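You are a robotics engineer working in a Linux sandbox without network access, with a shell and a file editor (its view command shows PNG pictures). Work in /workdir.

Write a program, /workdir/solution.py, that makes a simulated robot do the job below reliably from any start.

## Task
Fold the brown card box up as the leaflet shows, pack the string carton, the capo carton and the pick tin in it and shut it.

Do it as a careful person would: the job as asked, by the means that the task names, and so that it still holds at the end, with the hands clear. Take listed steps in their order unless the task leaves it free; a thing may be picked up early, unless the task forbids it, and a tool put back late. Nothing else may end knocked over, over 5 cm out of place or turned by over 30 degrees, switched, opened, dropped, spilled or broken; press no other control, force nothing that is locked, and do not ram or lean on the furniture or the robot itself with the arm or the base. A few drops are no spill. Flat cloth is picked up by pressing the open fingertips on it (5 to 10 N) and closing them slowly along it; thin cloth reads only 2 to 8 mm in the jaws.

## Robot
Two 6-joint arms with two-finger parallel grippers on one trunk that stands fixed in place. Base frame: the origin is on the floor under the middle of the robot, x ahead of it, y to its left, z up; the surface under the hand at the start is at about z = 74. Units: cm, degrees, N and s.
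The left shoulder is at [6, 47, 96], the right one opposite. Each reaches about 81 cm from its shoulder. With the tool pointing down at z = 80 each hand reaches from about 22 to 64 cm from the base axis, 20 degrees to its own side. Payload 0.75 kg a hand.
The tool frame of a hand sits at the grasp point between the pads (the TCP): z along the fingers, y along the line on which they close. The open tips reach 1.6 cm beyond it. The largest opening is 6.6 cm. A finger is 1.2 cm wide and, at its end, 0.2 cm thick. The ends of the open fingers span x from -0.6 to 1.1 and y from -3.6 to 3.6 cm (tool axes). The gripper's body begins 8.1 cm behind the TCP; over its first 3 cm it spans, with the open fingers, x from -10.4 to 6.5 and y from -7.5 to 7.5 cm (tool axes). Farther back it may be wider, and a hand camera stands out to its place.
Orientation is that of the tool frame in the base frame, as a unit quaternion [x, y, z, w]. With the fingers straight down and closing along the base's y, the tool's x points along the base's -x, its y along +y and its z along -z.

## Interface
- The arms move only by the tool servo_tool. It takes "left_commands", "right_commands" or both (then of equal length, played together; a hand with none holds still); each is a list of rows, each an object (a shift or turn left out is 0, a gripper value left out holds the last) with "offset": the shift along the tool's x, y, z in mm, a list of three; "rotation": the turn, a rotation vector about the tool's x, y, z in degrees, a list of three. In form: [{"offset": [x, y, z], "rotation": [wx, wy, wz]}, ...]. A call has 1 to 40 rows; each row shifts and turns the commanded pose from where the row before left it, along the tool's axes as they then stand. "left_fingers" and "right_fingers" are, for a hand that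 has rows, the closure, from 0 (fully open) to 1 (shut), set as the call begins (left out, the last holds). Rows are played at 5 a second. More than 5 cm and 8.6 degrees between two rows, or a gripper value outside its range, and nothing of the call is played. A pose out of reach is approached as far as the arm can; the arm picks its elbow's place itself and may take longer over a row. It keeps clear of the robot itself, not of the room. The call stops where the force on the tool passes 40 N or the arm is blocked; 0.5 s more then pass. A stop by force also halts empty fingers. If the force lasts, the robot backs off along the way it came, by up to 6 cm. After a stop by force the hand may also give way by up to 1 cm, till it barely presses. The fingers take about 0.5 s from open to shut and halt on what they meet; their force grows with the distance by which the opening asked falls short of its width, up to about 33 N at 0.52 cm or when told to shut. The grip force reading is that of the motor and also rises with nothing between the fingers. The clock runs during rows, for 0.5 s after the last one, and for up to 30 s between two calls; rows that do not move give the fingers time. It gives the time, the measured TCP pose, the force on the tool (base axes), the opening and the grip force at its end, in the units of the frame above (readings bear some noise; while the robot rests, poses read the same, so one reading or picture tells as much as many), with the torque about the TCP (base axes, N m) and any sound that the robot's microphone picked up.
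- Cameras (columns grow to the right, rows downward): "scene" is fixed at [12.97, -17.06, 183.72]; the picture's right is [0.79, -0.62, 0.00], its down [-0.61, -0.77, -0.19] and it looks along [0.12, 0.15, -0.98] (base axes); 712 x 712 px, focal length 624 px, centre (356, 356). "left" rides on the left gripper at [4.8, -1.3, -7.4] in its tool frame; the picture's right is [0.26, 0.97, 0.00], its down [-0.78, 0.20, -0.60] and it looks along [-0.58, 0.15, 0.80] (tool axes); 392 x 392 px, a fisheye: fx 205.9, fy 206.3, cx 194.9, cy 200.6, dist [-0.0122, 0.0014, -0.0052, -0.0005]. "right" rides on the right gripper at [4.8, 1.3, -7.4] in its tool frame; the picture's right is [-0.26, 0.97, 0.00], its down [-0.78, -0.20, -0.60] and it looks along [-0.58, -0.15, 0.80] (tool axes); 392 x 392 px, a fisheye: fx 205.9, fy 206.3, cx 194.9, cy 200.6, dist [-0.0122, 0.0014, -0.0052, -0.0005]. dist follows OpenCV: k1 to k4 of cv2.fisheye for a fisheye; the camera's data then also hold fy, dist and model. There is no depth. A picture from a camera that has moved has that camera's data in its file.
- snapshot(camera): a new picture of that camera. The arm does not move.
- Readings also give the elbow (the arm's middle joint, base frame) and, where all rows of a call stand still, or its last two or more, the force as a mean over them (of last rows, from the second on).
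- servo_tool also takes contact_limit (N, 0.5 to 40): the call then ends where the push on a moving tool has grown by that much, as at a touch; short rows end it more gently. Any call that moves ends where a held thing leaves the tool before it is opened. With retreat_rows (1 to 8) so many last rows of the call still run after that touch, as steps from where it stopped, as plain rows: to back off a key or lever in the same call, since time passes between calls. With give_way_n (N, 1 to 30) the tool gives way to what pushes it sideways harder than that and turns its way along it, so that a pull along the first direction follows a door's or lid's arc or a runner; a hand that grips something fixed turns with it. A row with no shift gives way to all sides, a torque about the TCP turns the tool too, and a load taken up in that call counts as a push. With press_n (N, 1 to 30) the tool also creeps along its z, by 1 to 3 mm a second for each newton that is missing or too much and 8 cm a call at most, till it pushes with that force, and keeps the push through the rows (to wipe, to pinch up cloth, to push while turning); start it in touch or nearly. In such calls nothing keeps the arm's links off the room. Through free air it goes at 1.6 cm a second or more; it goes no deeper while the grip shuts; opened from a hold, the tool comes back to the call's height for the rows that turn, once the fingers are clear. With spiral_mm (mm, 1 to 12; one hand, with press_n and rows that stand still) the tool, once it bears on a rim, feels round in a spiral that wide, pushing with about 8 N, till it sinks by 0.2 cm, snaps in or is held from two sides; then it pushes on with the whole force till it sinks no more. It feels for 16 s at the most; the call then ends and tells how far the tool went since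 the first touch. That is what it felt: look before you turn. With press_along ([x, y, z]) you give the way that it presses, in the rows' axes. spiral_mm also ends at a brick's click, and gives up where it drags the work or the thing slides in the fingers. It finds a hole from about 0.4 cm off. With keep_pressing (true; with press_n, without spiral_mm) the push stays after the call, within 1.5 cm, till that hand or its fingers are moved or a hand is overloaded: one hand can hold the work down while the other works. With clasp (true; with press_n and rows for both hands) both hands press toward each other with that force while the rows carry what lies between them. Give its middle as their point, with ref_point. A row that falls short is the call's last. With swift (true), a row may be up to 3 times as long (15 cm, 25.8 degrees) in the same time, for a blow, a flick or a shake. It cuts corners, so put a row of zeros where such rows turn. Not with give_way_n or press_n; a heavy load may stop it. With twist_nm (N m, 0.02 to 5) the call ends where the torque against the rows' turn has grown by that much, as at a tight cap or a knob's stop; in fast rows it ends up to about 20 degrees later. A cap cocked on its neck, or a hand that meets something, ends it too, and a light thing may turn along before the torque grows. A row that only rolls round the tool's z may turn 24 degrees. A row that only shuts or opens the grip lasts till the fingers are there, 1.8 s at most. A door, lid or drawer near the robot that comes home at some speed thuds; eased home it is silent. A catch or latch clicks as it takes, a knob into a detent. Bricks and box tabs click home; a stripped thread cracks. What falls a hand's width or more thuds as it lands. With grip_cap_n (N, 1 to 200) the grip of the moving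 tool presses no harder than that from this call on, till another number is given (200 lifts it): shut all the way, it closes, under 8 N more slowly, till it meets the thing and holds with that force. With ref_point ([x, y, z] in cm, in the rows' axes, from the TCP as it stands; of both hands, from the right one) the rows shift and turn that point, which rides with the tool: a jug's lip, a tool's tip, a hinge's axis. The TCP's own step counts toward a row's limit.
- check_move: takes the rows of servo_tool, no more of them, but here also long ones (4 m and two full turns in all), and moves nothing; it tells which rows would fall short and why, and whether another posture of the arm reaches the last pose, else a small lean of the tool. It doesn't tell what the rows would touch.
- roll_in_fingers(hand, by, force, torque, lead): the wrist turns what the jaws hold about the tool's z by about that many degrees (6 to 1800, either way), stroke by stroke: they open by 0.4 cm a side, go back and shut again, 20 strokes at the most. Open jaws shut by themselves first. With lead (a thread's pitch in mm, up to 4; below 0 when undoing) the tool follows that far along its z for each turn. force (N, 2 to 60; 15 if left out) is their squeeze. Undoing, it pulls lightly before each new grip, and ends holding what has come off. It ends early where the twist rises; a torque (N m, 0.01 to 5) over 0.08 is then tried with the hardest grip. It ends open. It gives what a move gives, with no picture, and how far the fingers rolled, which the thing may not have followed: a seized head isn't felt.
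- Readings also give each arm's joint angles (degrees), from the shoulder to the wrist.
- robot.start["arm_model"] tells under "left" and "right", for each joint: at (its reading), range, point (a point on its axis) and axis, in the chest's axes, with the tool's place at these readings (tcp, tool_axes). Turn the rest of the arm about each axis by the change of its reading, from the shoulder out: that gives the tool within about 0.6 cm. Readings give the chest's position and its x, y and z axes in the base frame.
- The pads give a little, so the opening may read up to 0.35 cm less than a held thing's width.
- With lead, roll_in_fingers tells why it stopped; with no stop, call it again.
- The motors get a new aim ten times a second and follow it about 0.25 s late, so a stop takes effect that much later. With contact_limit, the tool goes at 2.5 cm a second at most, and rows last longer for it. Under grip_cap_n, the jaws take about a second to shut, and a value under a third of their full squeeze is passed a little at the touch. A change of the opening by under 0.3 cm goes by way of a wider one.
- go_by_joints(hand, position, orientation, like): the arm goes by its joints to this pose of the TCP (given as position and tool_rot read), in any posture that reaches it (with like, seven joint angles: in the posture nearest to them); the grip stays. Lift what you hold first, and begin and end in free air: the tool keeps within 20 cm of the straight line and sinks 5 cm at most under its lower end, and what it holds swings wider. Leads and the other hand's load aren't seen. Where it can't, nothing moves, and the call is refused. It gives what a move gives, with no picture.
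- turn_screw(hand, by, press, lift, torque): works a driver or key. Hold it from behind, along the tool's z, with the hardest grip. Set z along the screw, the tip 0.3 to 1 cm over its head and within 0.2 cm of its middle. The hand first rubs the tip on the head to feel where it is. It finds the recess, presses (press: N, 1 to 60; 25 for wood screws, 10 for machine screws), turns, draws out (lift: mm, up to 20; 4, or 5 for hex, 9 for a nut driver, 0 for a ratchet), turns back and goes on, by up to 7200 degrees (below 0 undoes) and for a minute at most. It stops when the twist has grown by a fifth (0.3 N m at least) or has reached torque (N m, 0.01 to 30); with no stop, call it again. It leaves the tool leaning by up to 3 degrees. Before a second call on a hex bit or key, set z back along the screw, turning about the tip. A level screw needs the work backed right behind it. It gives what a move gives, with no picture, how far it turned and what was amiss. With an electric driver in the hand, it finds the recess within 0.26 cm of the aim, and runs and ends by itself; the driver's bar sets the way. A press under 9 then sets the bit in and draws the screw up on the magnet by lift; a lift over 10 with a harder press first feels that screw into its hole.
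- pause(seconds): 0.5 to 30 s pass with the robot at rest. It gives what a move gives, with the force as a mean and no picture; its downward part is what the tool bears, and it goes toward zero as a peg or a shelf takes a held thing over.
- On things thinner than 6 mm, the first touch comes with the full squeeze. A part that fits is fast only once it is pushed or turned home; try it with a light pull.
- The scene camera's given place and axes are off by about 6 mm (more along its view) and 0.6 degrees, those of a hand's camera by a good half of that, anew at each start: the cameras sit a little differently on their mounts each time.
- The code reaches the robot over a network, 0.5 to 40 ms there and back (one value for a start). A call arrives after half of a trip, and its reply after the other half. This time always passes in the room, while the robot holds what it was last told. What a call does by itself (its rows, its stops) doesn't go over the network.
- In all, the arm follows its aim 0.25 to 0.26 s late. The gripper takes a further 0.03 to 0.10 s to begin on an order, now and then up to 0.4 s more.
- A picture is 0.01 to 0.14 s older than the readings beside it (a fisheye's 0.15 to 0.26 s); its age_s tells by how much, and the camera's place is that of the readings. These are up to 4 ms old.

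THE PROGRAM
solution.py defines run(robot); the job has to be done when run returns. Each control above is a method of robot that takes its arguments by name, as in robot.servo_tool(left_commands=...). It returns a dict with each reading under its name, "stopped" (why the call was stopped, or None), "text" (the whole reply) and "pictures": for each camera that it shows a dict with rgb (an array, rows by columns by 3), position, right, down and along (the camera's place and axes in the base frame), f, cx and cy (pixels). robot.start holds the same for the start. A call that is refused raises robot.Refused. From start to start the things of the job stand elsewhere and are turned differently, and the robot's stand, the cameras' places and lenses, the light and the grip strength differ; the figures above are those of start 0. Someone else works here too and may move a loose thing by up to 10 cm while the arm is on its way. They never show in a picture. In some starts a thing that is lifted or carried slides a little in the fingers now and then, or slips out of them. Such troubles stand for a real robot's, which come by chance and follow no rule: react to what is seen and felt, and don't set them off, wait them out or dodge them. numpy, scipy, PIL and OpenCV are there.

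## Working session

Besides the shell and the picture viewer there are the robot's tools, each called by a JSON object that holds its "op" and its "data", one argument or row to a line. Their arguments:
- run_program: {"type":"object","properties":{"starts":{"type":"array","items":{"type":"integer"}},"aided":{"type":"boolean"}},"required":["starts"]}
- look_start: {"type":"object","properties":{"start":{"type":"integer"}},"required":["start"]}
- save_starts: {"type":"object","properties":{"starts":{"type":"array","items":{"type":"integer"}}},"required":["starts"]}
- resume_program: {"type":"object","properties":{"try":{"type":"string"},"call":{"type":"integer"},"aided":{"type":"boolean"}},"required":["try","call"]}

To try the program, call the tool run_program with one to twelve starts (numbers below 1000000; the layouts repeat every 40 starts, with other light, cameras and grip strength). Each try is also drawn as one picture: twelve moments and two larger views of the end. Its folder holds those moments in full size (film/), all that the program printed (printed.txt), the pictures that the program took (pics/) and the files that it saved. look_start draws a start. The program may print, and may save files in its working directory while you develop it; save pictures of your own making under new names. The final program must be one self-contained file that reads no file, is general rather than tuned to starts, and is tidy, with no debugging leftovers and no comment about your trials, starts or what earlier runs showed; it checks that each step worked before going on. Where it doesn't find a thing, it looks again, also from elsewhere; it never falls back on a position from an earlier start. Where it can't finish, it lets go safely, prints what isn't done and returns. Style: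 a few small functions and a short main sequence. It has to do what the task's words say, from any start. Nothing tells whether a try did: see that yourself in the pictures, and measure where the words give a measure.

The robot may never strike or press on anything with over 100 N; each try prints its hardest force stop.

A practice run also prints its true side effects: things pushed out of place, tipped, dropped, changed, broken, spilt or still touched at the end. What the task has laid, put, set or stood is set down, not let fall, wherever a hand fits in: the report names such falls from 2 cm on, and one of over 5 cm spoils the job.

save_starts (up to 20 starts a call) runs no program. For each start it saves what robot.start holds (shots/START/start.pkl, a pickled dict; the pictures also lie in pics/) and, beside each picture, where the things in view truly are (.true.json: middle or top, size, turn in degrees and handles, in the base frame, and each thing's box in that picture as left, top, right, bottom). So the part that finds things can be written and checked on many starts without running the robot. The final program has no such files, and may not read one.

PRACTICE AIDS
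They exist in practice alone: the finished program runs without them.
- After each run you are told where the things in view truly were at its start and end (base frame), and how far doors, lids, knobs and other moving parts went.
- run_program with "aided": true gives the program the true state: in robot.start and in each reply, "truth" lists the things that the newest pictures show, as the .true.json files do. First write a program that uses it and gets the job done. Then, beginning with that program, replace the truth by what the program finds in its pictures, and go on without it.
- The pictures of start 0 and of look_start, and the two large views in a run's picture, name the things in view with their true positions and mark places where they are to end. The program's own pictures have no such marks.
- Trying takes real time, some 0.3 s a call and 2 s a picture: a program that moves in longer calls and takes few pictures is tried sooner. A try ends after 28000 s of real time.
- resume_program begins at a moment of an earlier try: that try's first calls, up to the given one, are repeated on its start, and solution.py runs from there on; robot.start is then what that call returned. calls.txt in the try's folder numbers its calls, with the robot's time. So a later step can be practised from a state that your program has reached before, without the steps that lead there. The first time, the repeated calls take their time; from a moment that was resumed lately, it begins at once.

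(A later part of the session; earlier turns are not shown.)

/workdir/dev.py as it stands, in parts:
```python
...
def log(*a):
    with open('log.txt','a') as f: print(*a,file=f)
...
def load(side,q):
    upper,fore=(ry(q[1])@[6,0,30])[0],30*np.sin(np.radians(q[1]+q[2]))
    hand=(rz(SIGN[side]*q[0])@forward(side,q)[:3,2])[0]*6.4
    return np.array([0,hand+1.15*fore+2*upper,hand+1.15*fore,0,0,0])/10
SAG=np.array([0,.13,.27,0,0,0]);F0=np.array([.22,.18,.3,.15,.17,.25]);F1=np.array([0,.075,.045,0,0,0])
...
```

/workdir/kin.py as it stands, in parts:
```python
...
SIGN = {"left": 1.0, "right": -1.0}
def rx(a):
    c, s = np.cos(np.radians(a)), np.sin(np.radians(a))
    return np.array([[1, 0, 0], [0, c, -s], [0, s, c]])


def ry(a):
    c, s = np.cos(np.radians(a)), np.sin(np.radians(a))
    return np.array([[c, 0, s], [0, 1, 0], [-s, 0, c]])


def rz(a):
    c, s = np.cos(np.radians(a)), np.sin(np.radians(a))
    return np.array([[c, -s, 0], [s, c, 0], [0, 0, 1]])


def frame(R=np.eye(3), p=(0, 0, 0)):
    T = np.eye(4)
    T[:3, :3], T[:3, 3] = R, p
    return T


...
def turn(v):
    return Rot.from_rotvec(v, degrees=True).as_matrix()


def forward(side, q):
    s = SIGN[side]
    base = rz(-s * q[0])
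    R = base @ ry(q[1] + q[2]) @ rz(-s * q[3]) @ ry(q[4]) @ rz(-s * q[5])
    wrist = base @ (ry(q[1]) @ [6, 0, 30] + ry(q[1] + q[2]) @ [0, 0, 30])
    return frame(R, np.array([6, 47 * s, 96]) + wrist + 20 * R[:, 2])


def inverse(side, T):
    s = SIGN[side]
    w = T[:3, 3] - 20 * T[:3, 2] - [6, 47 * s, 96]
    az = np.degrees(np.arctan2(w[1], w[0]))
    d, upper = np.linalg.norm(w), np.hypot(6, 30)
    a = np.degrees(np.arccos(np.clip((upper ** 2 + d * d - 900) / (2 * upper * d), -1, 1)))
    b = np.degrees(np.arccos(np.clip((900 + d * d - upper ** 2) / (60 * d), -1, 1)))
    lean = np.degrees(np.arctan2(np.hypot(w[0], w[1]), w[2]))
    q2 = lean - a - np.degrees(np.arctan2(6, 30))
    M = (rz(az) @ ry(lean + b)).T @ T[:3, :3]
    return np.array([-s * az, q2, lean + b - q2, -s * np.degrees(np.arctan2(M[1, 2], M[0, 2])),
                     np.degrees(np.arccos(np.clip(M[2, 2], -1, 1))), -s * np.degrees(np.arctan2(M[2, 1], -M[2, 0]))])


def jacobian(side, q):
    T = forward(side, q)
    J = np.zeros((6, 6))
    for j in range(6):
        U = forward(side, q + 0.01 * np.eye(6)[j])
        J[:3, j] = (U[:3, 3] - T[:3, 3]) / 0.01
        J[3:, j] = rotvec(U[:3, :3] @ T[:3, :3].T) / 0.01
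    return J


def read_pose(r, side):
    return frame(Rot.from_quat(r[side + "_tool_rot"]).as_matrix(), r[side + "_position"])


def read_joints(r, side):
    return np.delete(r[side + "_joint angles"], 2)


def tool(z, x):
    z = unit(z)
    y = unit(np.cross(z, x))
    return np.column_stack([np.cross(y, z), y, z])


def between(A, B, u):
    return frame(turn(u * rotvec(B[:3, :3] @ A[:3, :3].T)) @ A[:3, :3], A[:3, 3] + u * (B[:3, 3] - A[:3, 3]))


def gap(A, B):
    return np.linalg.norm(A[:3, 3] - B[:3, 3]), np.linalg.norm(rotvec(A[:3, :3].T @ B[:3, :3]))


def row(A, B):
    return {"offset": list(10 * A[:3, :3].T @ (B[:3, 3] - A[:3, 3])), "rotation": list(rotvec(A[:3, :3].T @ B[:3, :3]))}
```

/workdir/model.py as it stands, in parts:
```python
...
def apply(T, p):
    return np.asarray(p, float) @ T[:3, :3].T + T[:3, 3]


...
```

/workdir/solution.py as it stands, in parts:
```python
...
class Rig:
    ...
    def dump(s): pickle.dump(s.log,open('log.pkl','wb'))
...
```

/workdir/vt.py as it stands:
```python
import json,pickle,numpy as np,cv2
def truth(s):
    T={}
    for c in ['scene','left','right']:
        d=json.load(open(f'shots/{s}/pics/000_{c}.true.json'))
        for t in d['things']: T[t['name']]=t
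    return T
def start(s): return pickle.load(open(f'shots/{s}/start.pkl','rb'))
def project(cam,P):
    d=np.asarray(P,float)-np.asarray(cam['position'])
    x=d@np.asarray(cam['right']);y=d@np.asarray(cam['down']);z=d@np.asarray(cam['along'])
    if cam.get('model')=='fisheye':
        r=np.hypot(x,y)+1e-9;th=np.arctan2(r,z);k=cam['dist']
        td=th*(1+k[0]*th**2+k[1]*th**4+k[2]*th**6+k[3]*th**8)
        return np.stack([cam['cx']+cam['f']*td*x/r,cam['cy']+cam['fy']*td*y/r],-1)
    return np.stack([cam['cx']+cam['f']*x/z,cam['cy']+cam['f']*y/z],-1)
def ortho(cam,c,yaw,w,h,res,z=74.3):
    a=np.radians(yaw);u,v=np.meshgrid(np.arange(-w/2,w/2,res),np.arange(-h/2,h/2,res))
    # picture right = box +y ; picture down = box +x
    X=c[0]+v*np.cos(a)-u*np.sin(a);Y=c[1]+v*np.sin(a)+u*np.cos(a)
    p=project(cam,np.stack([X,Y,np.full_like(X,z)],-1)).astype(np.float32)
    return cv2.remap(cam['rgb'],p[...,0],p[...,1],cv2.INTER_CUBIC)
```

```bash
cd /workdir && cat > t10.py <<'E'
exec(open('kin.py').read());exec(open('model.py').read());exec(open('dev.py').read())
L=pickle.load(open('runs/013_start21/log.pkl','rb'))
for k in SIGN:
    X=[];Y=[];G=[]
    for e in L:
        r=e['r']
        if r['stopped']: continue
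        q=inverse(k,read_pose(r,k));qc=inverse(k,e['cmd'][k])
        if q[2]<20 or np.abs(qc-q).max()>6: continue
        J=jacobian(k,q);tau=J[:3].T@r[k+'_wrist_force']*0.573+J[3:].T@r[k+'_moment']
        X.append(qc-q);Y.append(-tau);G.append(load(k,q))
    X,Y,G=map(np.array,(X,Y,G))
    for j in range(6):
        A=np.c_[Y[:,j],np.ones(len(X))];ok=np.ones(len(X),bool)
        for it in range(3):
            c=np.linalg.lstsq(A[ok],(X[:,j]+SAG[j]*G[:,j])[ok],rcond=None)[0];e=A@c-(X[:,j]+SAG[j]*G[:,j]);ok=np.abs(e)<3*np.median(np.abs(e))*1.5
        print(k,j+1,c,'res',np.median(np.abs(e)).round(3),'tau range',Y[:,j].min().round(2),Y[:,j].max().round(2),len(X))
E
python3 t10.py
```

```text
left 1 [ 0.22 -0.27] res 0.17 tau range -1.83 1.33 40
left 2 [0.37 0.06] res 0.31 tau range -1.94 5.82 40
left 3 [-0.08 -1.1 ] res 0.85 tau range -7.94 4.25 40
left 4 [2.12 0.39] res 0.549 tau range -0.22 0.24 40
left 5 [-0.15 -0.86] res 1.012 tau range -4.95 3.71 40
left 6 [-0.82 -0.75] res 0.693 tau range -0.18 0.1 40
right 1 [0.7  0.02] res 0.215 tau range -4.32 4.36 75
right 2 [0.26 0.9 ] res 0.746 tau range -1.63 17.95 75
right 3 [ 0.15 -0.34] res 0.33 tau range -3.38 9.21 75
right 4 [0.83 0.26] res 0.263 tau range -1.43 0.49 75
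right 5 [ 0.19 -0.38] res 0.392 tau range -2.41 2.45 75
right 6 [ 2.16 -0.49] res 0.235 tau range -0.08 0.15 75
```

```bash
cd /workdir && cat > t10.py <<'E'
exec(open('kin.py').read());exec(open('model.py').read());exec(open('dev.py').read())
L=pickle.load(open('runs/013_start21/log.pkl','rb'))
print(L[3]['r']['text'])
for k in SIGN:
    for e in L[:28:2]:
        r=e['r']
        q=inverse(k,read_pose(r,k));qc=inverse(k,e['cmd'][k])
        J=jacobian(k,q);tau=J[:3].T@r[k+'_wrist_force']*0.573+J[3:].T@r[k+'_moment']
        print(k[0],'dq',qc-q,'tau',-tau,'load',load(k,q)[1:3])
print(L[29]['r']['text'][:400]);print(L[39]['r']['text'][:400])
E
python3 t10.py; ls runs/*/log.pkl
```

```text
t: 9.1
left_position: [27.74, 22.94, 76.37]
left_tool_rot: [0.794, 0.592, -0.019, 0.135]
left_wrist_force: [-18.4, 15.9, 29.4]
left_moment: [0.57, 0.88, 0.01]
left_gripper_width: 6.59
left_finger_force: 0.6
left_joint angles: [45.2, 17.4, 0.0, 137.9, 24.0, 10.5, -84.5]
left_elbow: [16.25, 36.57, 122.65]
right_position: [35.55, 9.78, 76.11]
right_tool_rot: [-0.598, 0.758, 0.154, 0.209]
right_wrist_force: [-6.1, -11.4, 26.4]
right_moment: [0.09, -0.09, -0.02]
right_gripper_width: 0.02
right_finger_force: 17.1
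right_joint angles: [60.3, 55.5, 0.0, 63.8, 13.4, 32.2, -25.8]
right_elbow: [19.83, -22.55, 108.1]
left joints allow a turn about the tool's z of: [90.0, -260.0]
chest position: [-0.07, -0.02, 96.01]
chest axes: [[1.0, 0.0, 0.0009], [0.0, 1.0, 0.0002], [-0.0009, -0.0002, 1.0]]
l dq [-0.43 -0.17 -0.38  1.03  0.13 -2.1 ] tau [ 0.09  1.18  1.21 -0.1   0.34 -0.07] load [4.08 2.15]
l dq [-0.21  1.1  -0.56  1.93 -0.76 -2.03] tau [ 0.78  5.82 -1.45  0.16 -1.45  0.04] load [4.46 1.58]
l dq [-2.12  0.29 -2.42 -0.95 -2.32  0.22] tau [-1.83  2.43 -7.94 -0.1  -4.95 -0.18] load [4.54 1.61]
l dq [-0.05 -1.31 -0.78  0.1  -0.37  0.06] tau [-0.33 -1.79 -1.81  0.07 -0.63  0.05] load [4.41 1.75]
l dq [ 0.08 -1.26 -0.25  0.34  0.11 -0.43] tau [ 0.32 -0.5   1.45  0.06  0.84  0.04] load [4.03 1.99]
l dq [-0.3  -0.21 -1.22  0.15  0.13 -0.48] tau [-0.32 -0.34 -2.34 -0.06 -1.16 -0.06] load [4.05 2.13]
l dq [ 0.06  1.05 -0.57  0.6  -0.52 -0.51] tau [ 0.96  5.82 -1.28  0.2  -1.31  0.07] load [4.43 1.56]
l dq [ 0.   -0.59 -0.43 -0.   -0.    0.  ] tau [ 0.27  1.72  0.27  0.03 -0.26  0.  ] load [4.51 1.6 ]
l dq [-0.42 -1.45 -0.81  2.24  0.16 -2.09] tau [-0.26 -1.84 -1.82  0.06 -0.6   0.04] load [4.45 1.78]
l dq [ 0.01 -1.26 -0.16  0.92  0.55 -0.85] tau [ 0.31 -0.13  1.67  0.05  0.91  0.03] load [4.   1.99]
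l dq [-0.49 -0.15 -1.01  1.85 -0.01 -1.76] tau [-0.27 -0.03 -1.61 -0.05 -0.85 -0.04] load [4.02 2.14]
l dq [-0.01  1.01 -0.34  2.82 -0.62 -2.73] tau [ 0.43  4.56 -1.19  0.17 -1.29  0.06] load [4.42 1.56]
l dq [-0.77 -0.4  -1.37  2.02 -1.05 -1.71] tau [-0.88 -1.1  -4.79  0.09 -2.21 -0.  ] load [4.6  1.64]
l dq [ 0.29 -1.3  -0.21 -0.01  0.42  0.46] tau [ 0.37 -0.11  1.85  0.11  0.89  0.09] load [3.97 1.98]
r dq [ 0.13 -0.5  -1.77  0.37 -0.2  -0.71] tau [-0.42 -0.51 -2.77  0.03 -1.9  -0.05] load [8.86 3.33]
r dq [ 0.13  2.99  0.3  -0.53  0.97  0.33] tau [-0.26 15.52  5.95 -0.48  0.36 -0.04] load [8.93 3.32]
r dq [ 2.08  3.07  0.3  -0.31  1.18  0.48] tau [ 3.01 17.52  9.21  0.04  2.19  0.06] load [8.93 3.32]
r dq [ 2.04  3.08  0.3  -0.4   1.21  0.35] tau [ 2.84 17.3   8.72  0.01  1.89  0.05] load [8.93 3.32]
r dq [ 0.07 -0.24 -0.86  0.08  0.24  0.04] tau [-0.08  4.87  2.74 -0.12  0.69  0.06] load [8.94 3.32]
r dq [ 0.29 -0.28 -2.17 -0.34  0.17  0.75] tau [ 0.22 -0.74 -3.01  0.18 -2.01  0.03] load [8.91 3.35]
r dq [ 0.16  3.    0.37 -0.13  0.84 -0.4 ] tau [ 0.53 16.42  6.58 -0.25  0.6   0.05] load [9.   3.34]
r dq [ 0.   -1.17 -0.9   0.    0.    0.  ] tau [ 0.31  1.62  2.33 -0.08  1.17 -0.  ] load [9.   3.35]
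r dq [-0.02 -1.14 -0.92  0.05  0.02 -0.15] tau [-0.17  0.97  1.86 -0.13  0.99  0.01] load [9.   3.35]
r dq [-0.05 -0.11 -0.21 -0.43  0.68  0.08] tau [-0.76  5.96  4.63 -0.33  1.85  0.05] load [9.   3.35]
r dq [ 0.46 -0.52 -1.79 -0.02 -0.3   0.23] tau [-0.11 -0.58 -3.05  0.11 -2.13  0.01] load [8.97 3.37]
r dq [ 0.33  2.89  0.72  0.17  0.29 -0.56] tau [ 0.59 16.92  7.68 -0.27  1.06  0.04] load [9.05 3.37]
r dq [ 2.75  2.93  0.87  0.67  0.41 -0.63] tau [ 4.36 15.12  5.77  0.49  0.39  0.06] load [9.05 3.37]
r dq [ 0.31 -0.39 -0.42  0.41 -0.34 -0.63] tau [ 0.33  2.75 -0.11  0.04 -0.73 -0.02] load [9.06 3.38]
t: 43.7
left_position: [28.5, 24.38, 81.49]
left_tool_rot: [0.783, 0.572, 0.061, 0.236]
left_wrist_force: [0.0, -0.6, -0.3]
left_moment: [0.08, -0.05, 0.04]
left_gripper_width: 6.59
left_finger_force: 0.0
left_joint angles: [47.7, 4.4, 0.0, 147.1, -80.8, 4.0, 19.8]
left_elbow: [11.7, 40.64, 125.4]
left hand out of reach, approached as far as the arm can: row 2 (row 2: the arm can't take that pose 
t: 60.8
left_position: [52.05, 17.68, 78.29]
left_tool_rot: [0.776, 0.602, -0.173, -0.079]
left_wrist_force: [2.6, -1.0, 1.8]
left_moment: [0.04, 0.1, 0.06]
left_gripper_width: 6.59
left_finger_force: 0.0
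left_joint angles: [27.4, 70.6, 0.0, 26.2, 14.2, 100.0, -76.7]
left_elbow: [32.88, 32.92, 100.16]
right_position: [41.4, 9.05, 77.1]
right_tool_rot: [-0.588, 0.767, 0.153, 0.206]
right_wrist_forc
runs/004_start21/log.pkl
runs/006_start21/log.pkl
runs/007_start21/log.pkl
runs/009_start21/log.pkl
runs/013_start21/log.pkl
```

```bash
cd /workdir && python3 - <<'E'
import pickle
L=pickle.load(open('runs/013_start21/log.pkl','rb'))
for i in (29,39):
    print([l for l in L[i]['r']['text'].split('\n') if 'reach' in l or 'row' in l]); 
print([k for k in L[29]['r']])
E
```

```text
["left hand out of reach, approached as far as the arm can: row 2 (row 2: the arm can't take that pose from this posture; short by 0.6 cm and 0.0 degrees)"]
[]
['stopped', 'text', 't', 'left_position', 'left_tool_rot', 'left_wrist_force', 'left_moment', 'left_gripper_width', 'left_finger_force', 'left_joint angles', 'left_elbow', 'left hand out of reach, approached as far as the arm can', 'right_position', 'right_tool_rot', 'right_wrist_force', 'right_moment', 'right_gripper_width', 'right_finger_force', 'right_joint angles', 'right_elbow', "left joints allow a turn about the tool's z of", "right joints allow a turn about the tool's z of", 'chest position', 'chest axes', 'stops so far', 'truth', 'pictures']
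```

```bash
cd /workdir && python3 - <<'E'
import cv2,numpy as np
a=cv2.imread('shots/32/pics/000_scene.png');b=cv2.imread('shots/31/pics/000_scene.png')
print(a.shape,b.shape)
cv2.imwrite('v/a.png',np.hstack([a,b]))
E
```

```text
(712, 712, 3) (712, 712, 3)
```

View /workdir/v/a.png

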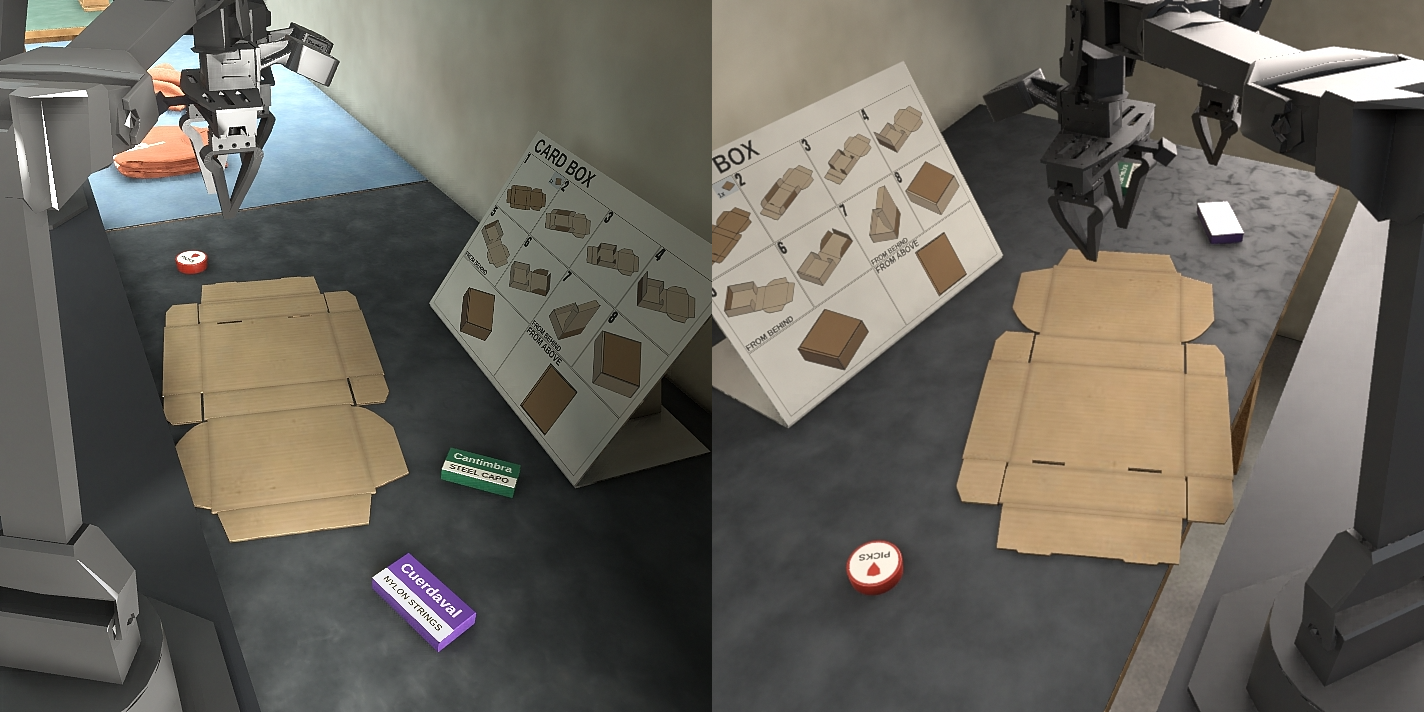

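```bash
cd /workdir && mkdir -p old && mv e[2-8].py t[0-9].py t10.py old/ && cp kin.py dev.py old/ && cp old/t4.py old/t5.py . && python3 - <<'E'
s=open('kin.py').read()
a=s.index('def inverse');b=s.index('def jacobian')
s=s[:a]+'''def inverse(side, T):
    s = SIGN[side]
    w = T[:3, 3] - 20 * T[:3, 2] - [6, 47 * s, 96]
    az = np.degrees(np.arctan2(w[1], w[0]))
    d, upper = np.linalg.norm(w), np.hypot(6, 30)
    a = np.degrees(np.arccos(np.clip((upper ** 2 + d * d - 900) / (2 * upper * d), -1, 1)))
    b = np.degrees(np.arccos(np.clip((900 + d * d - upper ** 2) / (60 * d), -1, 1)))
    lean = np.degrees(np.arctan2(np.hypot(w[0], w[1]), w[2]))
    q2 = lean - a - np.degrees(np.arctan2(6, 30))
    M = (rz(az) @ ry(lean + b)).T @ T[:3, :3]
    return np.array([-s * az, q2, lean + b - q2, -s * np.degrees(np.arctan2(M[1, 2], M[0, 2])),
                     np.degrees(np.arccos(np.clip(M[2, 2], -1, 1))), -s * np.degrees(np.arctan2(M[2, 1], -M[2, 0]))])


'''+s[b:]
a=s.index('def between');b=s.index('def gap')
s=s[:a]+'''def lean_and_yaw(side, T):
    """The tool's attitude as a tilt from upright and a turn about the vertical, within the wrist's range."""
    axis = np.cross([0, 0, -1], T[:3, 2])
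    tilt = axis / (np.linalg.norm(axis) + 1e-12) * np.degrees(np.arccos(np.clip(-T[2, 2], -1, 1)))
    x = turn(-tilt) @ T[:3, 0]
    return np.array([*tilt[:2], SIGN[side] * ((SIGN[side] * np.degrees(np.arctan2(x[1], x[0])) + 35) % 360 - 35)])


def between(side, A, B, u):
    a = (1 - u) * lean_and_yaw(side, A) + u * lean_and_yaw(side, B)
    return frame(turn([*a[:2], 0]) @ rz(a[2]) @ rx(180), (1 - u) * A[:3, 3] + u * B[:3, 3])


'''+s[b:]
open('kin.py','w').write(s)
E
cat > rig.py <<'E'


TABLE = 74.0
TIP = np.array([0.5, 0.0, 1.6])
JAW = 3.3
UP = np.array([0.0, 0.0, 1.0])
SAG = np.array([0, 0.13, 0.27, 0, 0, 0])
DRAG = np.array([0.22, 0.18, 0.3, 0.15, 0.17, 0.25])
DRAG_PER_LOAD = np.array([0, 0.075, 0.045, 0, 0, 0])
GIVE = np.array([0.75, 0.26, 0.22, 1.0, 0.42, 1.3])


def cs(a):
    return np.cos(np.radians(a)), np.sin(np.radians(a))


def shifted(T, v):
    return frame(T[:3, :3], T[:3, 3] + v)


def hand(B, point, facing, lean=(0, 0), finger=(0, 0)):
    """The pose that puts the fingertips' middle, or the tip that is `finger` off it, at a point of the frame B."""
    M = B[:3, :3] @ turn([-lean[1], lean[0], 0])
    R = tool(-M[:, 2], M @ [*facing, 0])
    return frame(R, apply(B, point) - M @ [*finger, 0] - R @ TIP)


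def load(side, q):
    upper, fore = (ry(q[1]) @ [6, 0, 30])[0], 30 * np.sin(np.radians(q[1] + q[2]))
    outer = 6.4 * (rz(SIGN[side] * q[0]) @ forward(side, q)[:3, 2])[0] + 1.15 * fore
    return np.array([0, outer + 2 * upper, outer, 0, 0, 0]) / 10


class Arm:
    """Turns true poses and wanted pushes into rows, allowing for the joints' offsets, sag, friction and give."""

    def __init__(self, side, reading):
        self.side, self.offset, self.mount = side, np.zeros(6), np.eye(4)
        self.read(reading)
        self.restart()

    def read(self, reading):
        self.joints = inverse(self.side, read_pose(reading, self.side))
        self.force = np.array(reading[self.side + "_wrist_force"])
        self.width = reading[self.side + "_gripper_width"]

    @property
    def pose(self):
        return forward(self.side, self.joints + self.offset)

    def restart(self):
        self.way, self.trim, self.push = np.zeros(6), np.zeros(6), np.zeros(3)
        self.command = forward(self.side, self.joints - SAG * load(self.side, self.joints))
        self.stay()

    def stay(self):
        self.aim, self.goal = self.pose, self.joints

    def step(self, aim, push):
        q = inverse(self.side, aim) - self.offset
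        self.way = np.clip(self.way + (q - self.goal) / 0.1, -1, 1)
        weight, J = load(self.side, q), jacobian(self.side, q)
        torque = 0.573 * J[:3].T @ push + J[3:].T @ np.cross(aim[:3, :3] @ TIP, push) / 100
        lead = (DRAG + DRAG_PER_LOAD * np.abs(weight)) * self.way - SAG * weight + GIVE * torque + self.trim
        before, self.command = self.command, forward(self.side, q + lead)
        self.aim, self.goal, self.push = aim, q, push
        return row(before, self.command)


class Rig:
    def __init__(self, robot):
        self.robot, self.reading = robot, robot.start
        self.arms = {side: Arm(side, robot.start) for side in SIGN}

    def take(self, reading):
        self.reading = reading
        for arm in self.arms.values():
            arm.read(reading)

    def play(self, rows, **options):
        for i in range(0, len(next(iter(rows.values()))), 40):
            self.take(self.robot.servo_tool(**{arm.side + "_commands": r[i:i + 40] for arm, r in rows.items()}, **options))
            if self.reading["stopped"]:
                for arm in rows:
                    arm.restart()
                return False
        return True

    def move(self, paths, pace=3.0, wait=0, grip=None, **options):
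        """paths: for each arm a list of poses or (pose, push) pairs, played in step. pace: cm a row."""
        paths = {arm: [w if isinstance(w, tuple) else (w, np.zeros(3)) for w in path] for arm, path in paths.items()}
        rows = {arm: [] for arm in paths}
        for i in range(max(map(len, paths.values()))):
            legs = {arm: (arm.aim, arm.push, *path[min(i, len(path) - 1)]) for arm, path in paths.items()}
            n = max(int(1 + max(gap(A, B)[0] / pace, np.linalg.norm(G - F) / 4,
                                np.linalg.norm(lean_and_yaw(arm.side, A) - lean_and_yaw(arm.side, B)) / min(6.5, 5 * pace)))
                    for arm, (A, F, B, G) in legs.items())
            for arm, (A, F, B, G) in legs.items():
                rows[arm] += [arm.step(between(arm.side, A, B, j / n), F + (G - F) * j / n) for j in range(1, n + 1)]
        for arm in rows:
            rows[arm] += [{}] * wait
        options.update({arm.side + "_fingers": closure for arm, closure in (grip or {}).items()})
        return self.play(rows, **options)

    def settle(self, arm, within=0.12):
        for _ in range(3):
            far, turned = gap(arm.pose, arm.aim)
            if far < within and turned < 5 * within:
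                break
            arm.trim += np.clip(0.8 * (arm.goal - arm.joints), -1, 1)
            arm.goal = arm.joints
            self.play({arm: [arm.step(arm.aim, arm.push), {}]})
E
cat > dev.py <<'E'

import pickle
np.set_printoptions(precision=2,suppress=True,linewidth=200)
def log(*a):
    with open('log.txt','a') as f: print(*a,file=f)
OFF={'left':np.array([0.5,-0.86,1.07,-0.57,-1.91,-0.53]),'right':np.array([0.65,0.19,-0.08,-1.05,-1.04,3.29])}
SHORT={'right side':'side+','left side':'side-','right front ear':'fear+','left front ear':'fear-','right back ear':'bear+','left back ear':'bear-','front wall':'front','wall top':'top','inner wall':'inner','back wall':'back','lid':'lid','lid flap':'flap','right lid wing':'wing+','left lid wing':'wing-'}
class Dev(Rig):
    def __init__(s,robot,state=None):
        Rig.__init__(s,robot);s.n=0;s.ang={};s.things={};s.last={};s.note(robot.start)
        for k,a in s.arms.items():
            if state: a.__dict__.update(state[k])
            else: a.offset=OFF[k];a.restart()
        if state: s.n=state['n'];s.ang={**state['ang'],**s.ang}
        s.L,s.R=s.arms['left'],s.arms['right']
    def take(s,r):
        Rig.take(s,r);s.n+=1;s.note(r)
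        for l in r['text'].split('\n'):
            if any(w in l for w in ('stopped','reach','sound','hear','click','clear','left the')): log('  !',s.n,l[:170])
        for k,a in s.arms.items():
            q=read_joints(r,k)
            if (abs(q[4])<14 or abs(q[3])>125) and s.last.get(k)!=round(q[4]): log('  ! wrist',k,q);s.last[k]=round(q[4])
    def note(s,r):
        for t in r.get('truth',[]):
            n=t['name'][15:];s.things[t['name']]=t
            if n in SHORT: s.ang[SHORT[n]]=t['now']
            if t['name']=='brown card box': s.B=frame(rz(t['yaw']),[*t['centre'][:2],74.14]);s.box=(t['centre'],t['yaw'],t['tilt'])
        try:
            d=np.array(s.things['brown card box front wall']['pivot'])-s.things['brown card box back wall']['pivot'];y=np.degrees(np.arctan2(d[1],d[0]))+90
            if abs((y-s.box[1]+180)%360-180)<0.9: s.B[:3,:3]=rz(y)
        except KeyError: pass
    def show(s,tag,*arms):
        o=f'{s.n} {tag}: '
        for a in arms:
            T=np.linalg.inv(s.B)@a.pose
            tips=[apply(T,TIP+[0,e*a.width/2,0]) for e in ((1,-1) if a.width>1 else (0,))]
            o+=f"{a.side[0]} {' '.join(map(str,tips))} e{s.B[:3,:3].T@(a.pose[:3,3]-a.aim[:3,3])} F{(s.B[:3,:3].T@a.force).round().astype(int)} "
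        d={k:round(v) for k,v in s.ang.items() if abs(v-s.last.get(k,0))>1};s.last.update({k:s.ang[k] for k in d})
        b=(*s.box[0][:2],s.box[1],s.box[2] or '');log(o.replace('  ',' ').replace('[ ','['),*(b if b!=s.last.get('b') else ()),d or '');s.last['b']=b
    def snap(s,c='scene'):
        r=s.robot.snapshot(camera=c);s.n+=1;s.note(r);return r['pictures'][c]
    def mark(s,name):
        pickle.dump({'n':s.n,'ang':s.ang,**{k:a.__dict__ for k,a in s.arms.items()}},open(name+'.pkl','wb'));log('MARK',name,s.n,{k:round(v) for k,v in s.ang.items() if abs(v)>1})
E
cat > build.py <<'E'
import sys,glob,pickle
# build.py exp.py [run mark]
s=''.join(open(f).read() for f in ('kin.py','model.py','rig.py','dev.py','acts.py',sys.argv[1]))
st='None'
if len(sys.argv)>2:
    d=glob.glob(f'runs/{sys.argv[2]}*')[0];b=open(f'{d}/{sys.argv[3]}.pkl','rb').read();st=f'pickle.loads({b!r})';print(d,'call',pickle.loads(b)['n'])
open('solution.py','w').write(s+f'\nSTATE={st}\n')
E
cat > acts.py <<'E'

def travel(g,goals,height=8,grip=None):
    def over(T):
        low=min(apply(T,TIP+[0,e*JAW,0])[2] for e in (1,-1))
        return shifted(T,max(0,TABLE+height-low)*UP)
    g.move({a:[over(a.aim),over(T),T] for a,T in goals.items()},grip=grip)
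def press(g,arm,T,force):
    g.move({arm:[(T,-3*UP)]},pace=0.4,wait=1)
    arm.stay()
    g.move({arm:[(arm.aim,-force*UP)]})
def slide(g,arm,B,C,spot):
    T=hand(B,(*spot,0.14),(1,0))
    travel(g,{arm:shifted(T,UP)},grip={arm:0})
    press(g,arm,T,5);g.show('press',arm)
    g.move({arm:[(C@np.linalg.inv(B)@arm.aim,-5*UP)]},pace=0.7);g.show('slid',arm)
    arm.stay();g.move({arm:[shifted(arm.aim,2*UP)]},pace=1)
def prise(g,arm,edge,out,facing,cap=5,lean=2,rolls=(10,20,30,45)):
    B=g.B;out=np.array(out,float);anchor=np.array(edge)-6.2*out
    T=hand(B,(*anchor,0.14),facing,lean*out,-JAW*out)
    travel(g,{arm:shifted(T,0.8*UP)},grip={arm:0});g.settle(arm);g.show('above',arm)
    press(g,arm,T,10);g.show('press',arm)
    g.move({arm:[(arm.aim,arm.push)]},grip={arm:1},grip_cap_n=cap,wait=5);g.show(f'shut w{arm.width} f{g.reading[arm.side+"_finger_force"]}',arm)
    arm.stay();half=arm.width/2
    foot=apply(np.linalg.inv(B)@arm.pose,TIP)-[*(half*out),0];foot[2]+=half*np.sin(np.radians(lean))
    for a in rolls:
        g.move({arm:[(hand(B,foot,facing,-a*out,-half*out),-10*UP)]},pace=0.6);g.show(f'roll {a} w{arm.width}',arm)
        if arm.width<4.5: break
    g.move({arm:[hand(B,foot+[0,0,1.5],facing,-a*out,-half*out)]},pace=1,grip={arm:0},grip_cap_n=200);g.show('open',arm)
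    g.move({arm:[hand(B,foot+[*(1.2*out),1.2],facing,(0,0),-JAW*out)]},pace=1.5);g.show('back',arm)
E
cat > e9.py <<'E'
def run(robot):
    g=Dev(robot,STATE);L,R=g.L,g.R
    g.move({R:[frame(rz(180)@rx(180),[30,-25,92])]})
    slide(g,L,g.B,frame(rz(180),[37,16,74.14]),(0,0));g.show('after',L)
    g.mark('placed')
    for s in (-1,1):
        for cap,lean in ((5,2),(3,3)):
            prise(g,L,(15*s,-3),(s,0),(0,1),cap,lean)
            if g.ang['side'+'-+'[s>0]]>10: break
    g.mark('prised')
E
python3 build.py e9.py
```

```text
(no output)
```

{"op": "run_program", "data": {
  "starts": [21],
  "aided": true
}}

```text
start 21: the program ran to its end; ended at 85 s after 45 calls; force stops 0; side effects: none; picture: runs/014_start21/film.png
truly, at the start (base frame, cm): brown card box middle [40.1, 16.6, 74.1], turned 164.0 degrees; string carton middle [37.9, -32.8, 74.8], turned -96.0 degrees; brown card box inside top [40.0, 16.4, 74.3], turned 164.0 degrees; capo carton middle [52.4, -17.4, 74.8], turned -3.0 degrees; pick tin middle [42.3, 43.7, 74.8], turned 119.0 degrees; brown card box lid middle [33.8, -4.7, 74.1], turned to 0.0 degrees (shut 90.0, open 0.0); brown card box lid flap middle [30.9, -14.6, 74.1], turned to 0.0 degrees (shut 90.0, open 0.0); brown card box left lid wing middle [44.6, -8.2, 74.1], turned to 0.0 degrees (shut 90.0, open 0.0); brown card box wall top middle [44.1, 30.3, 74.1], turned to -0.0 degrees (shut 90.0, open 0.0); brown card box front wall middle [43.2, 27.4, 74.1], turned to -0.0 degrees (shut 90.0, open 0.0); brown card box inner wall middle [44.9, 33.1, 74.1], turned to -0.0 degrees (shut 90.0, open 0.0); brown card box right lid wing middle [22.9, -1.8, 74.1], turned to 0.0 degrees (shut 90.0, open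 0.0); brown card box back wall middle [36.9, 5.7, 74.1], turned to -0.0 degrees (shut 90.0, open 0.0); brown card box right front ear middle [31.4, 30.8, 74.1], turned to -0.0 degrees (shut 90.0, open 0.0); brown card box left front ear middle [55.0, 23.9, 74.1], turned to -0.0 degrees (shut 90.0, open 0.0); brown card box left back ear middle [48.7, 2.3, 74.1], turned to 0.0 degrees (shut 90.0, open 0.0)
truly, at the end (base frame, cm): brown card box middle [37.5, 16.3, 74.1], turned 168.0 degrees; string carton middle [37.9, -32.8, 74.8], turned -96.0 degrees; brown card box inside top [37.4, 16.2, 74.3], turned 168.0 degrees; capo carton middle [52.4, -17.4, 74.8], turned -3.0 degrees; pick tin middle [42.3, 43.7, 74.8], turned 119.0 degrees; brown card box right side middle [25.4, 18.9, 74.2], turned to 0.5 degrees (shut 90.0, open 0.0); brown card box right front ear middle [27.8, 29.9, 74.2], turned to 0.3 degrees (shut 90.0, open 0.0); brown card box right back ear middle [23.1, 7.9, 74.2], turned to 0.6 degrees (shut 90.0, open 0.0); brown card box front wall middle [39.9, 27.4, 74.2], turned to 0.0 degrees (shut 90.0, open 0.0); brown card box wall top middle [40.5, 30.3, 74.2], turned to 0.0 degrees (shut 90.0, open 0.0); brown card box inner wall middle [41.1, 33.2, 74.2], turned to 0.0 degrees (shut 90.0, open 0.0); brown card box back wall middle [35.1, 5.3, 74.1], turned to -0.0 degrees (shut 90.0, open 0.0); brown card box lid flap middle [30.6, -15.4, 74.2], turned to 0.0 degrees (shut 90.0, open 0.0); brown card box right lid wing middle [21.7, -3.2, 74.2], turned to 0.2 degrees (shut 90.0, open 0.0); brown card box left side middle [49.5, 13.7, 74.2], turned to 0.3 degrees (shut 90.0, open 0.0); brown card box lid middle [32.8, -5.3, 74.1], turned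 to -0.0 degrees (shut 90.0, open 0.0)
truly, parts that move: brown card box lid turns from 90 (shut) to 0 (open) degrees: 0 at the start, 0 to 0 on the way, -0 at the end; brown card box lid flap turns from 90 (shut) to 0 (open) degrees: 0 at the start, 0 to 0 on the way, 0 at the end; brown card box left lid wing turns from 90 (shut) to 0 (open) degrees: 0 at the start, 0 to 0.1 on the way, 0.1 at the end; brown card box wall top turns from 90 (shut) to 0 (open) degrees: -0 at the start, -0 to 0.1 on the way, 0 at the end; brown card box front wall turns from 90 (shut) to 0 (open) degrees: -0 at the start, -0 to 0.1 on the way, 0 at the end; brown card box inner wall turns from 90 (shut) to 0 (open) degrees: -0 at the start, -0 to -0 on the way, 0 at the end; brown card box right lid wing turns from 90 (shut) to 0 (open) degrees: 0 at the start, 0 to 0.2 on the way, 0.2 at the end; brown card box back wall turns from 90 (shut) to 0 (open) degrees: -0 at the start, -0 to -0 on the way, -0 at the end
```

```bash
cd /workdir && cat > L <<'E'
#!/bin/bash
cat $(ls -d runs/* | tail -1)/log.txt | cut -c1-220
E
chmod +x L; ./L
```

```text
4 press: l [0.2 -3.06 0.42] [0.2 3.49 0.44] e[0.  -0.01 -0. ] F[1 -2 15]  40.1 16.6 164.0  
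5 slid: l [1.24 -2.8  0.4 ] [-0.29 3.6  0.44] e[-0.37 -0.35 -0.01] F[-9 2 3]  37.8 16.3 166.0  
6 after: l [1.56 -2.9  2.12] [0.02 3.5 2.09] e[0.39 -0.07 -0.33] F[0 -1 -5]  37.7 16.3 167.0  
MARK placed 6 {}
9 above: l [-8.91 -3.  1.01] [-15.48 -3.   0.78] e[-0.1  0.  0.07] F[6 -3 -2]  
11 press: l [-9.11 -3.03 0.47] [-15.68 -3.02  0.29] e[-0.01 -0.  -0.01] F[9 -3 15]  
12 shut w6.08 f4.6: l [-9.07 -2.99 0.45] [-15.15 -2.96  0.24] e[0.16 0.05 -0.05] F[8 -3 16]  37.8 16.3 166.0  
13 roll 10 w3.45: l [-9.23 -3.11 0.53] [-12.63 -3.17  1.09] e[0.43 0.1 -0.17] F[2 0 2]  38.4 16.1 166.0  
14 open: l [-8.83 -2.94 1.75] [-15.33 -2.89  2.85] e[0.28 0.05 -0.17] F[1 0 -4]  37.5 16.3 167.0  
15 back: l [-10.56 -3.   1.58] [-17.15 -2.98  1.59] e[0.03 -0.03 -0.06] F[11 -4 2]  
19 above: l [-8.78 -3.22 1.07] [-15.36 -3.22  0.73] e[0.02 -0.21 0.14] F[-5 2 -4]  
21 press: l [-8.92 -3.11 0.48] [-15.42 -3.13  0.2 ] e[0.01 -0.01 0. ] F[0 0 14]  
22 shut w6.34 f2.3: l [-8.94 -3.1  0.47] [-15.27 -3.13  0.2 ] e[-0.02 -0.  0. ] F[4 -2 12]  37.6 16.3 167.0  
23 roll 10 w4.32: l [-9.1 -3.08 0.49] [-13.36 -3.09  1.19] e[0.5  0.02 -0.21] F[-2 1 4]  37.9 16.3 166.0  
24 open: l [-8.96 -3.  1.9 ] [-15.46 -2.9  2.99] e[0.28 0.01 -0.1 ] F[1 0 -4]  37.2 16.4 168.0  
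25 back: l [-10.51 -3.15  1.85] [-17.1  -3.09  1.87] e[0.08 -0.18 0.16] F[10 -5 1]  
29 above: l [15.54 -3.04 0.8 ] [8.96 -3.03 1.02] e[0.15 -0.03 0.08] F[1 0 -5]  
31 press: l [15.21 -3.02 0.08] [8.68 -3.05 0.35] e[-0.02 0.01 0. ] F[2 0 13]  37.2 16.3 168.0  
32 shut w6.14 f5.7: l [14.81 -2.97 0.11] [8.67 -3.  0.36] e[-0.11 -0.01 0.02] F[4 -2 14]  37.1 16.4 168.0  
33 roll 10 w5.02: l [13.74 -3.04 1.25] [8.8 -2.99 0.39] e[-0.19 -0.01 -0.05] F[2 -2 7]  36.9 16.5 168.0  
34 roll 20 w3.01: l [12.08 -3.15 1.51] [9.25 -3.09 0.48] e[0.04 -0.25 -0.39] F[4 -3 4]  36.3 16.9 169.0  
35 open: l [14.83 -3.17 4.09] [8.62 -3.13 1.81] e[-0.05 -0.09 0.06] F[1 -1 -4]  37.3 16.3 168.0  
36 back: l [16.54 -2.95 1.73] [9.92 -2.91 1.72] e[-0.16 0.12 0.18] F[-5 4 -4]  
38 above: l [15.39 -3.  0.56] [8.78 -2.99 0.9 ] e[-0.01 0.  -0.04] F[5 -3 2]  
40 press: l [15.27 -2.96 0.05] [8.66 -2.97 0.39] e[0.  -0.02 -0.01] F[7 -4 20]  
41 shut w6.4 f2.4: l [15.27 -2.97 0.06] [8.87 -2.99 0.33] e[0.09 -0.02 -0.04] F[8 -5 22]  
42 roll 10 w4.67: l [13.5 -2.96 1.15] [8.89 -2.94 0.39] e[-0.58 0.01 -0.15] F[2 -2 9]  37.1 16.4 168.0  
43 roll 20 w2.31: l [11.61 -3.19 1.27] [9.44 -3.14 0.47] e[-0.1 -0.29 -0.58] F[1 -1 3]  36.2 16.9 169.0  
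44 open: l [14.98 -3.13 3.96] [8.79 -3.11 1.7 ] e[-0.19 -0.2 -0.12] F[2 0 -4]  37.5 16.3 168.0  
45 back: l [16.75 -2.82 1.55] [10.16 -2.8  1.56] e[-0.12 0.1 -0.01] F[-4 4 -4]  
MARK prised 45 {}
```

```bash
cd /workdir && cat > e10.py <<'E'
def pinch(g,arm,edge,out,facing,cap,lean,rolls,pace,pics=False):
    log('==',cap,lean,rolls,pace)
    B=g.B;out=np.array(out,float);anchor=np.array(edge)-6.2*out
    T=hand(B,(*anchor,0.14),facing,lean*out,-JAW*out)
    travel(g,{arm:shifted(T,0.8*UP)},height=1.2,grip={arm:0});g.settle(arm)
    press(g,arm,T,14)
    g.move({arm:[(arm.aim,arm.push)]},grip={arm:1},grip_cap_n=cap,wait=5);g.show(f'shut w{arm.width} f{g.reading[arm.side+"_finger_force"]}',arm)
    if pics: g.snap(arm.side)
    arm.stay();half=arm.width/2
    foot=apply(np.linalg.inv(B)@arm.pose,TIP)-[*(half*out),0];foot[2]+=half*np.sin(np.radians(lean))
    for a in rolls:
        g.move({arm:[(hand(B,foot,facing,-a*out,-half*out),-14*UP)]},pace=pace);g.show(f't{g.reading["t"]} roll {a} w{arm.width} side {g.ang["side+"]}',arm)
        if arm.width<5.2: break
    g.move({arm:[hand(B,foot+[0,0,1.5],facing,-a*out,-half*out)]},pace=1,grip={arm:0},grip_cap_n=200)
    g.move({arm:[hand(B,foot+[*(1.2*out),1.2],facing,(0,0),-JAW*out)]},pace=1.5);log('rest',g.ang['side+'])
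    return g.ang['side+']>5
def run(robot):
    g=Dev(robot,STATE);L,R=g.L,g.R;g.snap()
    for v in ((5,2.5,(0,2,2,2,2,2,4,4,4,4,6,6,6),.6,True),(15,2.5,(0,2,2,2,4,4,4,6,6,6,8,8,8,10,10,12,14,16),.6,True),(15,2.5,(40,),3)):
        if pinch(g,L,(15,-3),(1,0),(0,1),*v): break
E
python3 build.py e10.py 014 placed
```

```text
runs/014_start21 call 6
```

{"op": "resume_program", "data": {
  "try": "014_start21",
  "call": 6,
  "aided": true
}}

```text
start 21: the program ran to its end; ended at 71 s after 45 calls; force stops 0; side effects: none; picture: runs/015_start21/film.png
truly, at the start (base frame, cm): brown card box middle [40.1, 16.6, 74.1], turned 164.0 degrees; string carton middle [37.9, -32.8, 74.8], turned -96.0 degrees; brown card box inside top [40.0, 16.4, 74.3], turned 164.0 degrees; capo carton middle [52.4, -17.4, 74.8], turned -3.0 degrees; pick tin middle [42.3, 43.7, 74.8], turned 119.0 degrees; brown card box lid middle [33.8, -4.7, 74.1], turned to 0.0 degrees (shut 90.0, open 0.0); brown card box lid flap middle [30.9, -14.6, 74.1], turned to 0.0 degrees (shut 90.0, open 0.0); brown card box left lid wing middle [44.6, -8.2, 74.1], turned to 0.0 degrees (shut 90.0, open 0.0); brown card box wall top middle [44.1, 30.3, 74.1], turned to -0.0 degrees (shut 90.0, open 0.0); brown card box front wall middle [43.2, 27.4, 74.1], turned to -0.0 degrees (shut 90.0, open 0.0); brown card box inner wall middle [44.9, 33.1, 74.1], turned to -0.0 degrees (shut 90.0, open 0.0); brown card box right lid wing middle [22.9, -1.8, 74.1], turned to 0.0 degrees (shut 90.0, open 0.0); brown card box back wall middle [36.9, 5.7, 74.1], turned to -0.0 degrees (shut 90.0, open 0.0); brown card box right front ear middle [31.4, 30.8, 74.1], turned to -0.0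 degrees (shut 90.0, open 0.0); brown card box left front ear middle [55.0, 23.9, 74.1], turned to -0.0 degrees (shut 90.0, open 0.0); brown card box left back ear middle [48.7, 2.3, 74.1], turned to 0.0 degrees (shut 90.0, open 0.0)
truly, at the end (base frame, cm): brown card box middle [39.1, 15.9, 74.2], turned 165.0 degrees; string carton middle [37.9, -32.8, 74.8], turned -96.0 degrees; brown card box inside top [39.0, 15.7, 74.3], turned 165.0 degrees; capo carton middle [52.4, -17.4, 74.8], turned -3.0 degrees; pick tin middle [42.3, 43.7, 74.8], turned 119.0 degrees; brown card box right side middle [27.3, 19.0, 75.0], turned to 18.2 degrees (shut 90.0, open 0.0); brown card box right front ear middle [30.2, 29.9, 75.0], turned to 0.0 degrees (shut 90.0, open 0.0); brown card box right back ear middle [24.4, 8.2, 75.0], turned to 0.1 degrees (shut 90.0, open 0.0); brown card box front wall middle [42.0, 26.9, 74.2], turned to 0.2 degrees (shut 90.0, open 0.0); brown card box wall top middle [42.7, 29.7, 74.2], turned to -0.0 degrees (shut 90.0, open 0.0); brown card box back wall middle [36.2, 5.0, 74.2], turned to -0.0 degrees (shut 90.0, open 0.0); brown card box lid flap middle [30.7, -15.5, 74.1], turned to -0.0 degrees (shut 90.0, open 0.0); brown card box inner wall middle [43.5, 32.6, 74.2], turned to -0.0 degrees (shut 90.0, open 0.0); brown card box right lid wing middle [22.4, -2.9, 74.2], turned to 0.2 degrees (shut 90.0, open 0.0); brown card box left side middle [51.0, 12.7, 74.2], turned to 0.1 degrees (shut 90.0, open 0.0); brown card box lid middle [33.4, -5.5, 74.1], turned to 0.0 degrees (shut 90.0, open 0.0)
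truly, parts that move: brown card box lid turns from 90 (shut) to 0 (open) degrees: 0 at the start, -0.1 to 0 on the way, 0 at the end; brown card box lid flap turns from 90 (shut) to 0 (open) degrees: 0 at the start, 0 to 0 on the way, -0 at the end; brown card box left lid wing turns from 90 (shut) to 0 (open) degrees: 0 at the start, 0 to 0 on the way, 0 at the end; brown card box wall top turns from 90 (shut) to 0 (open) degrees: -0 at the start, -0 to -0 on the way, -0 at the end; brown card box front wall turns from 90 (shut) to 0 (open) degrees: -0 at the start, -0 to 0.4 on the way, 0.2 at the end; brown card box inner wall turns from 90 (shut) to 0 (open) degrees: -0 at the start, -0 to -0 on the way, -0 at the end; brown card box right lid wing turns from 90 (shut) to 0 (open) degrees: 0 at the start, 0 to 0.2 on the way, 0.2 at the end; brown card box back wall turns from 90 (shut) to 0 (open) degrees: -0 at the start, -0 to 0.1 on the way, -0 at the end
```

```bash
cd /workdir && ./L
```

```text
== 5 2.5 (0, 2, 2, 2, 2, 2, 4, 4, 4, 4, 6, 6, 6) 0.6
13 shut w6.45 f4.3: l [15.2 -3.13 0.06] [8.76 -3.12 0.36] e[0.06 -0.01 0.01] F[3 -2 26]  37.8 16.4 166.0  
15 t25.1 roll 0 w6.07 side 0.1: l [14.84 -3.17 0.32] [8.77 -3.11 0.34] e[-0.16 -0.01 -0.02] F[2 -2 18]  
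16 t26.4 roll 2 w4.99 side 0.1: l [13.77 -3.06 0.48] [8.78 -3.04 0.36] e[-0.57 -0.01 -0.05] F[-1 -1 14]  37.7 16.5 167.0  
rest 0.2
== 15 2.5 (0, 2, 2, 2, 4, 4, 4, 6, 6, 6, 8, 8, 8, 10, 10, 12, 14, 16) 0.6
23 shut w6.02 f14.0: l [14.81 -3.12 0.09] [8.8 -3.12 0.36] e[-0.24 0.05 0. ] F[5 -3 21]  38.0 16.3 166.0  
25 t40.1 roll 0 w6.02 side 3.3: l [14.83 -3.12 0.35] [8.81 -3.11 0.34] e[0.01 -0.  -0.01] F[9 -5 23]  {'side+': 3}
26 t40.9 roll 2 w5.99 side 5.8: l [14.81 -3.11 0.6 ] [8.82 -3.11 0.36] e[0.01 0.  0.02] F[10 -5 22]  {'side+': 6}
27 t41.6 roll 2 w5.99 side 5.9: l [14.8 -3.09 0.6 ] [8.81 -3.09 0.36] e[-0.01 0.01 0.02] F[7 -3 21]  
28 t42.4 roll 2 w5.99 side 5.9: l [14.8 -3.09 0.61] [8.81 -3.09 0.37] e[-0.01 0.01 0.03] F[8 -3 21]  
29 t43.1 roll 4 w5.98 side 7.7: l [14.77 -3.08 0.79] [8.8 -3.08 0.38] e[-0.01 0.02 0.02] F[7 -4 20]  {'side+': 8}
30 t43.9 roll 4 w5.98 side 8.0: l [14.77 -3.08 0.81] [8.81 -3.08 0.38] e[-0.01 0.02 0.03] F[8 -4 20]  
31 t44.6 roll 4 w5.98 side 8.0: l [14.76 -3.07 0.82] [8.8 -3.07 0.37] e[-0.02 0.02 0.03] F[8 -3 21]  
32 t45.4 roll 6 w6.0 side 10.3: l [14.76 -3.09 0.99] [8.79 -3.09 0.35] e[-0.02 0.01 0. ] F[8 -5 22]  {'side+': 10}
33 t46.1 roll 6 w6.0 side 10.3: l [14.75 -3.08 1. ] [8.78 -3.08 0.35] e[-0.03 0.01 0. ] F[7 -2 21]  
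34 t46.8 roll 6 w5.99 side 10.3: l [14.74 -3.09 1. ] [8.79 -3.08 0.35] e[-0.03 0.01 0. ] F[9 -3 20]  
35 t47.7 roll 8 w5.95 side 12.5: l [14.68 -3.07 1.22] [8.79 -3.07 0.38] e[-0.05 0.03 0.03] F[8 -4 22]  {'side+': 12}
36 t48.4 roll 8 w5.95 side 12.7: l [14.67 -3.08 1.24] [8.79 -3.06 0.38] e[-0.06 0.03 0.03] F[8 -4 23]  
37 t49.2 roll 8 w5.95 side 12.8: l [14.68 -3.08 1.24] [8.79 -3.07 0.37] e[-0.06 0.03 0.03] F[8 -5 23]  
38 t50.4 roll 10 w5.95 side 15.0: l [14.63 -3.05 1.42] [8.77 -3.05 0.36] e[-0.07 0.05 0.01] F[7 -4 20]  {'side+': 15}
39 t51.1 roll 10 w5.95 side 15.0: l [14.63 -3.06 1.42] [8.78 -3.04 0.36] e[-0.07 0.05 0.01] F[8 -5 21]  
40 t51.9 roll 12 w5.9 side 16.8: l [14.59 -3.06 1.61] [8.81 -3.04 0.4 ] e[-0.04 0.05 0.03] F[7 -4 20]  {'side+': 17}
41 t52.6 roll 14 w5.91 side 19.0: l [14.53 -3.04 1.78] [8.79 -3.04 0.38] e[-0.05 0.06 -0. ] F[6 -2 18]  {'side+': 19}
42 t53.4 roll 16 w5.78 side 21.2: l [14.5 -2.97 2.01] [8.94 -2.97 0.43] e[0.01 0.05 0.03] F[6 -2 20]  {'side+': 21}
rest 3.8
== 15 2.5 (40,) 3
48 shut w6.16 f13.3: l [14.82 -2.8  0.07] [8.67 -2.86 0.36] e[-0.14 -0.  0.01] F[6 -3 21]  38.2 16.2 166.0  {'side+': 4}
49 t67.8 roll 40 w4.94 side 44.4: l [13.45 -2.61 3.77] [9.68 -2.6  0.58] e[0.1  0.15 -0.16] F[7 -1 17]  38.6 16.1 166.0  {'side+': 44}
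rest 18.2
```

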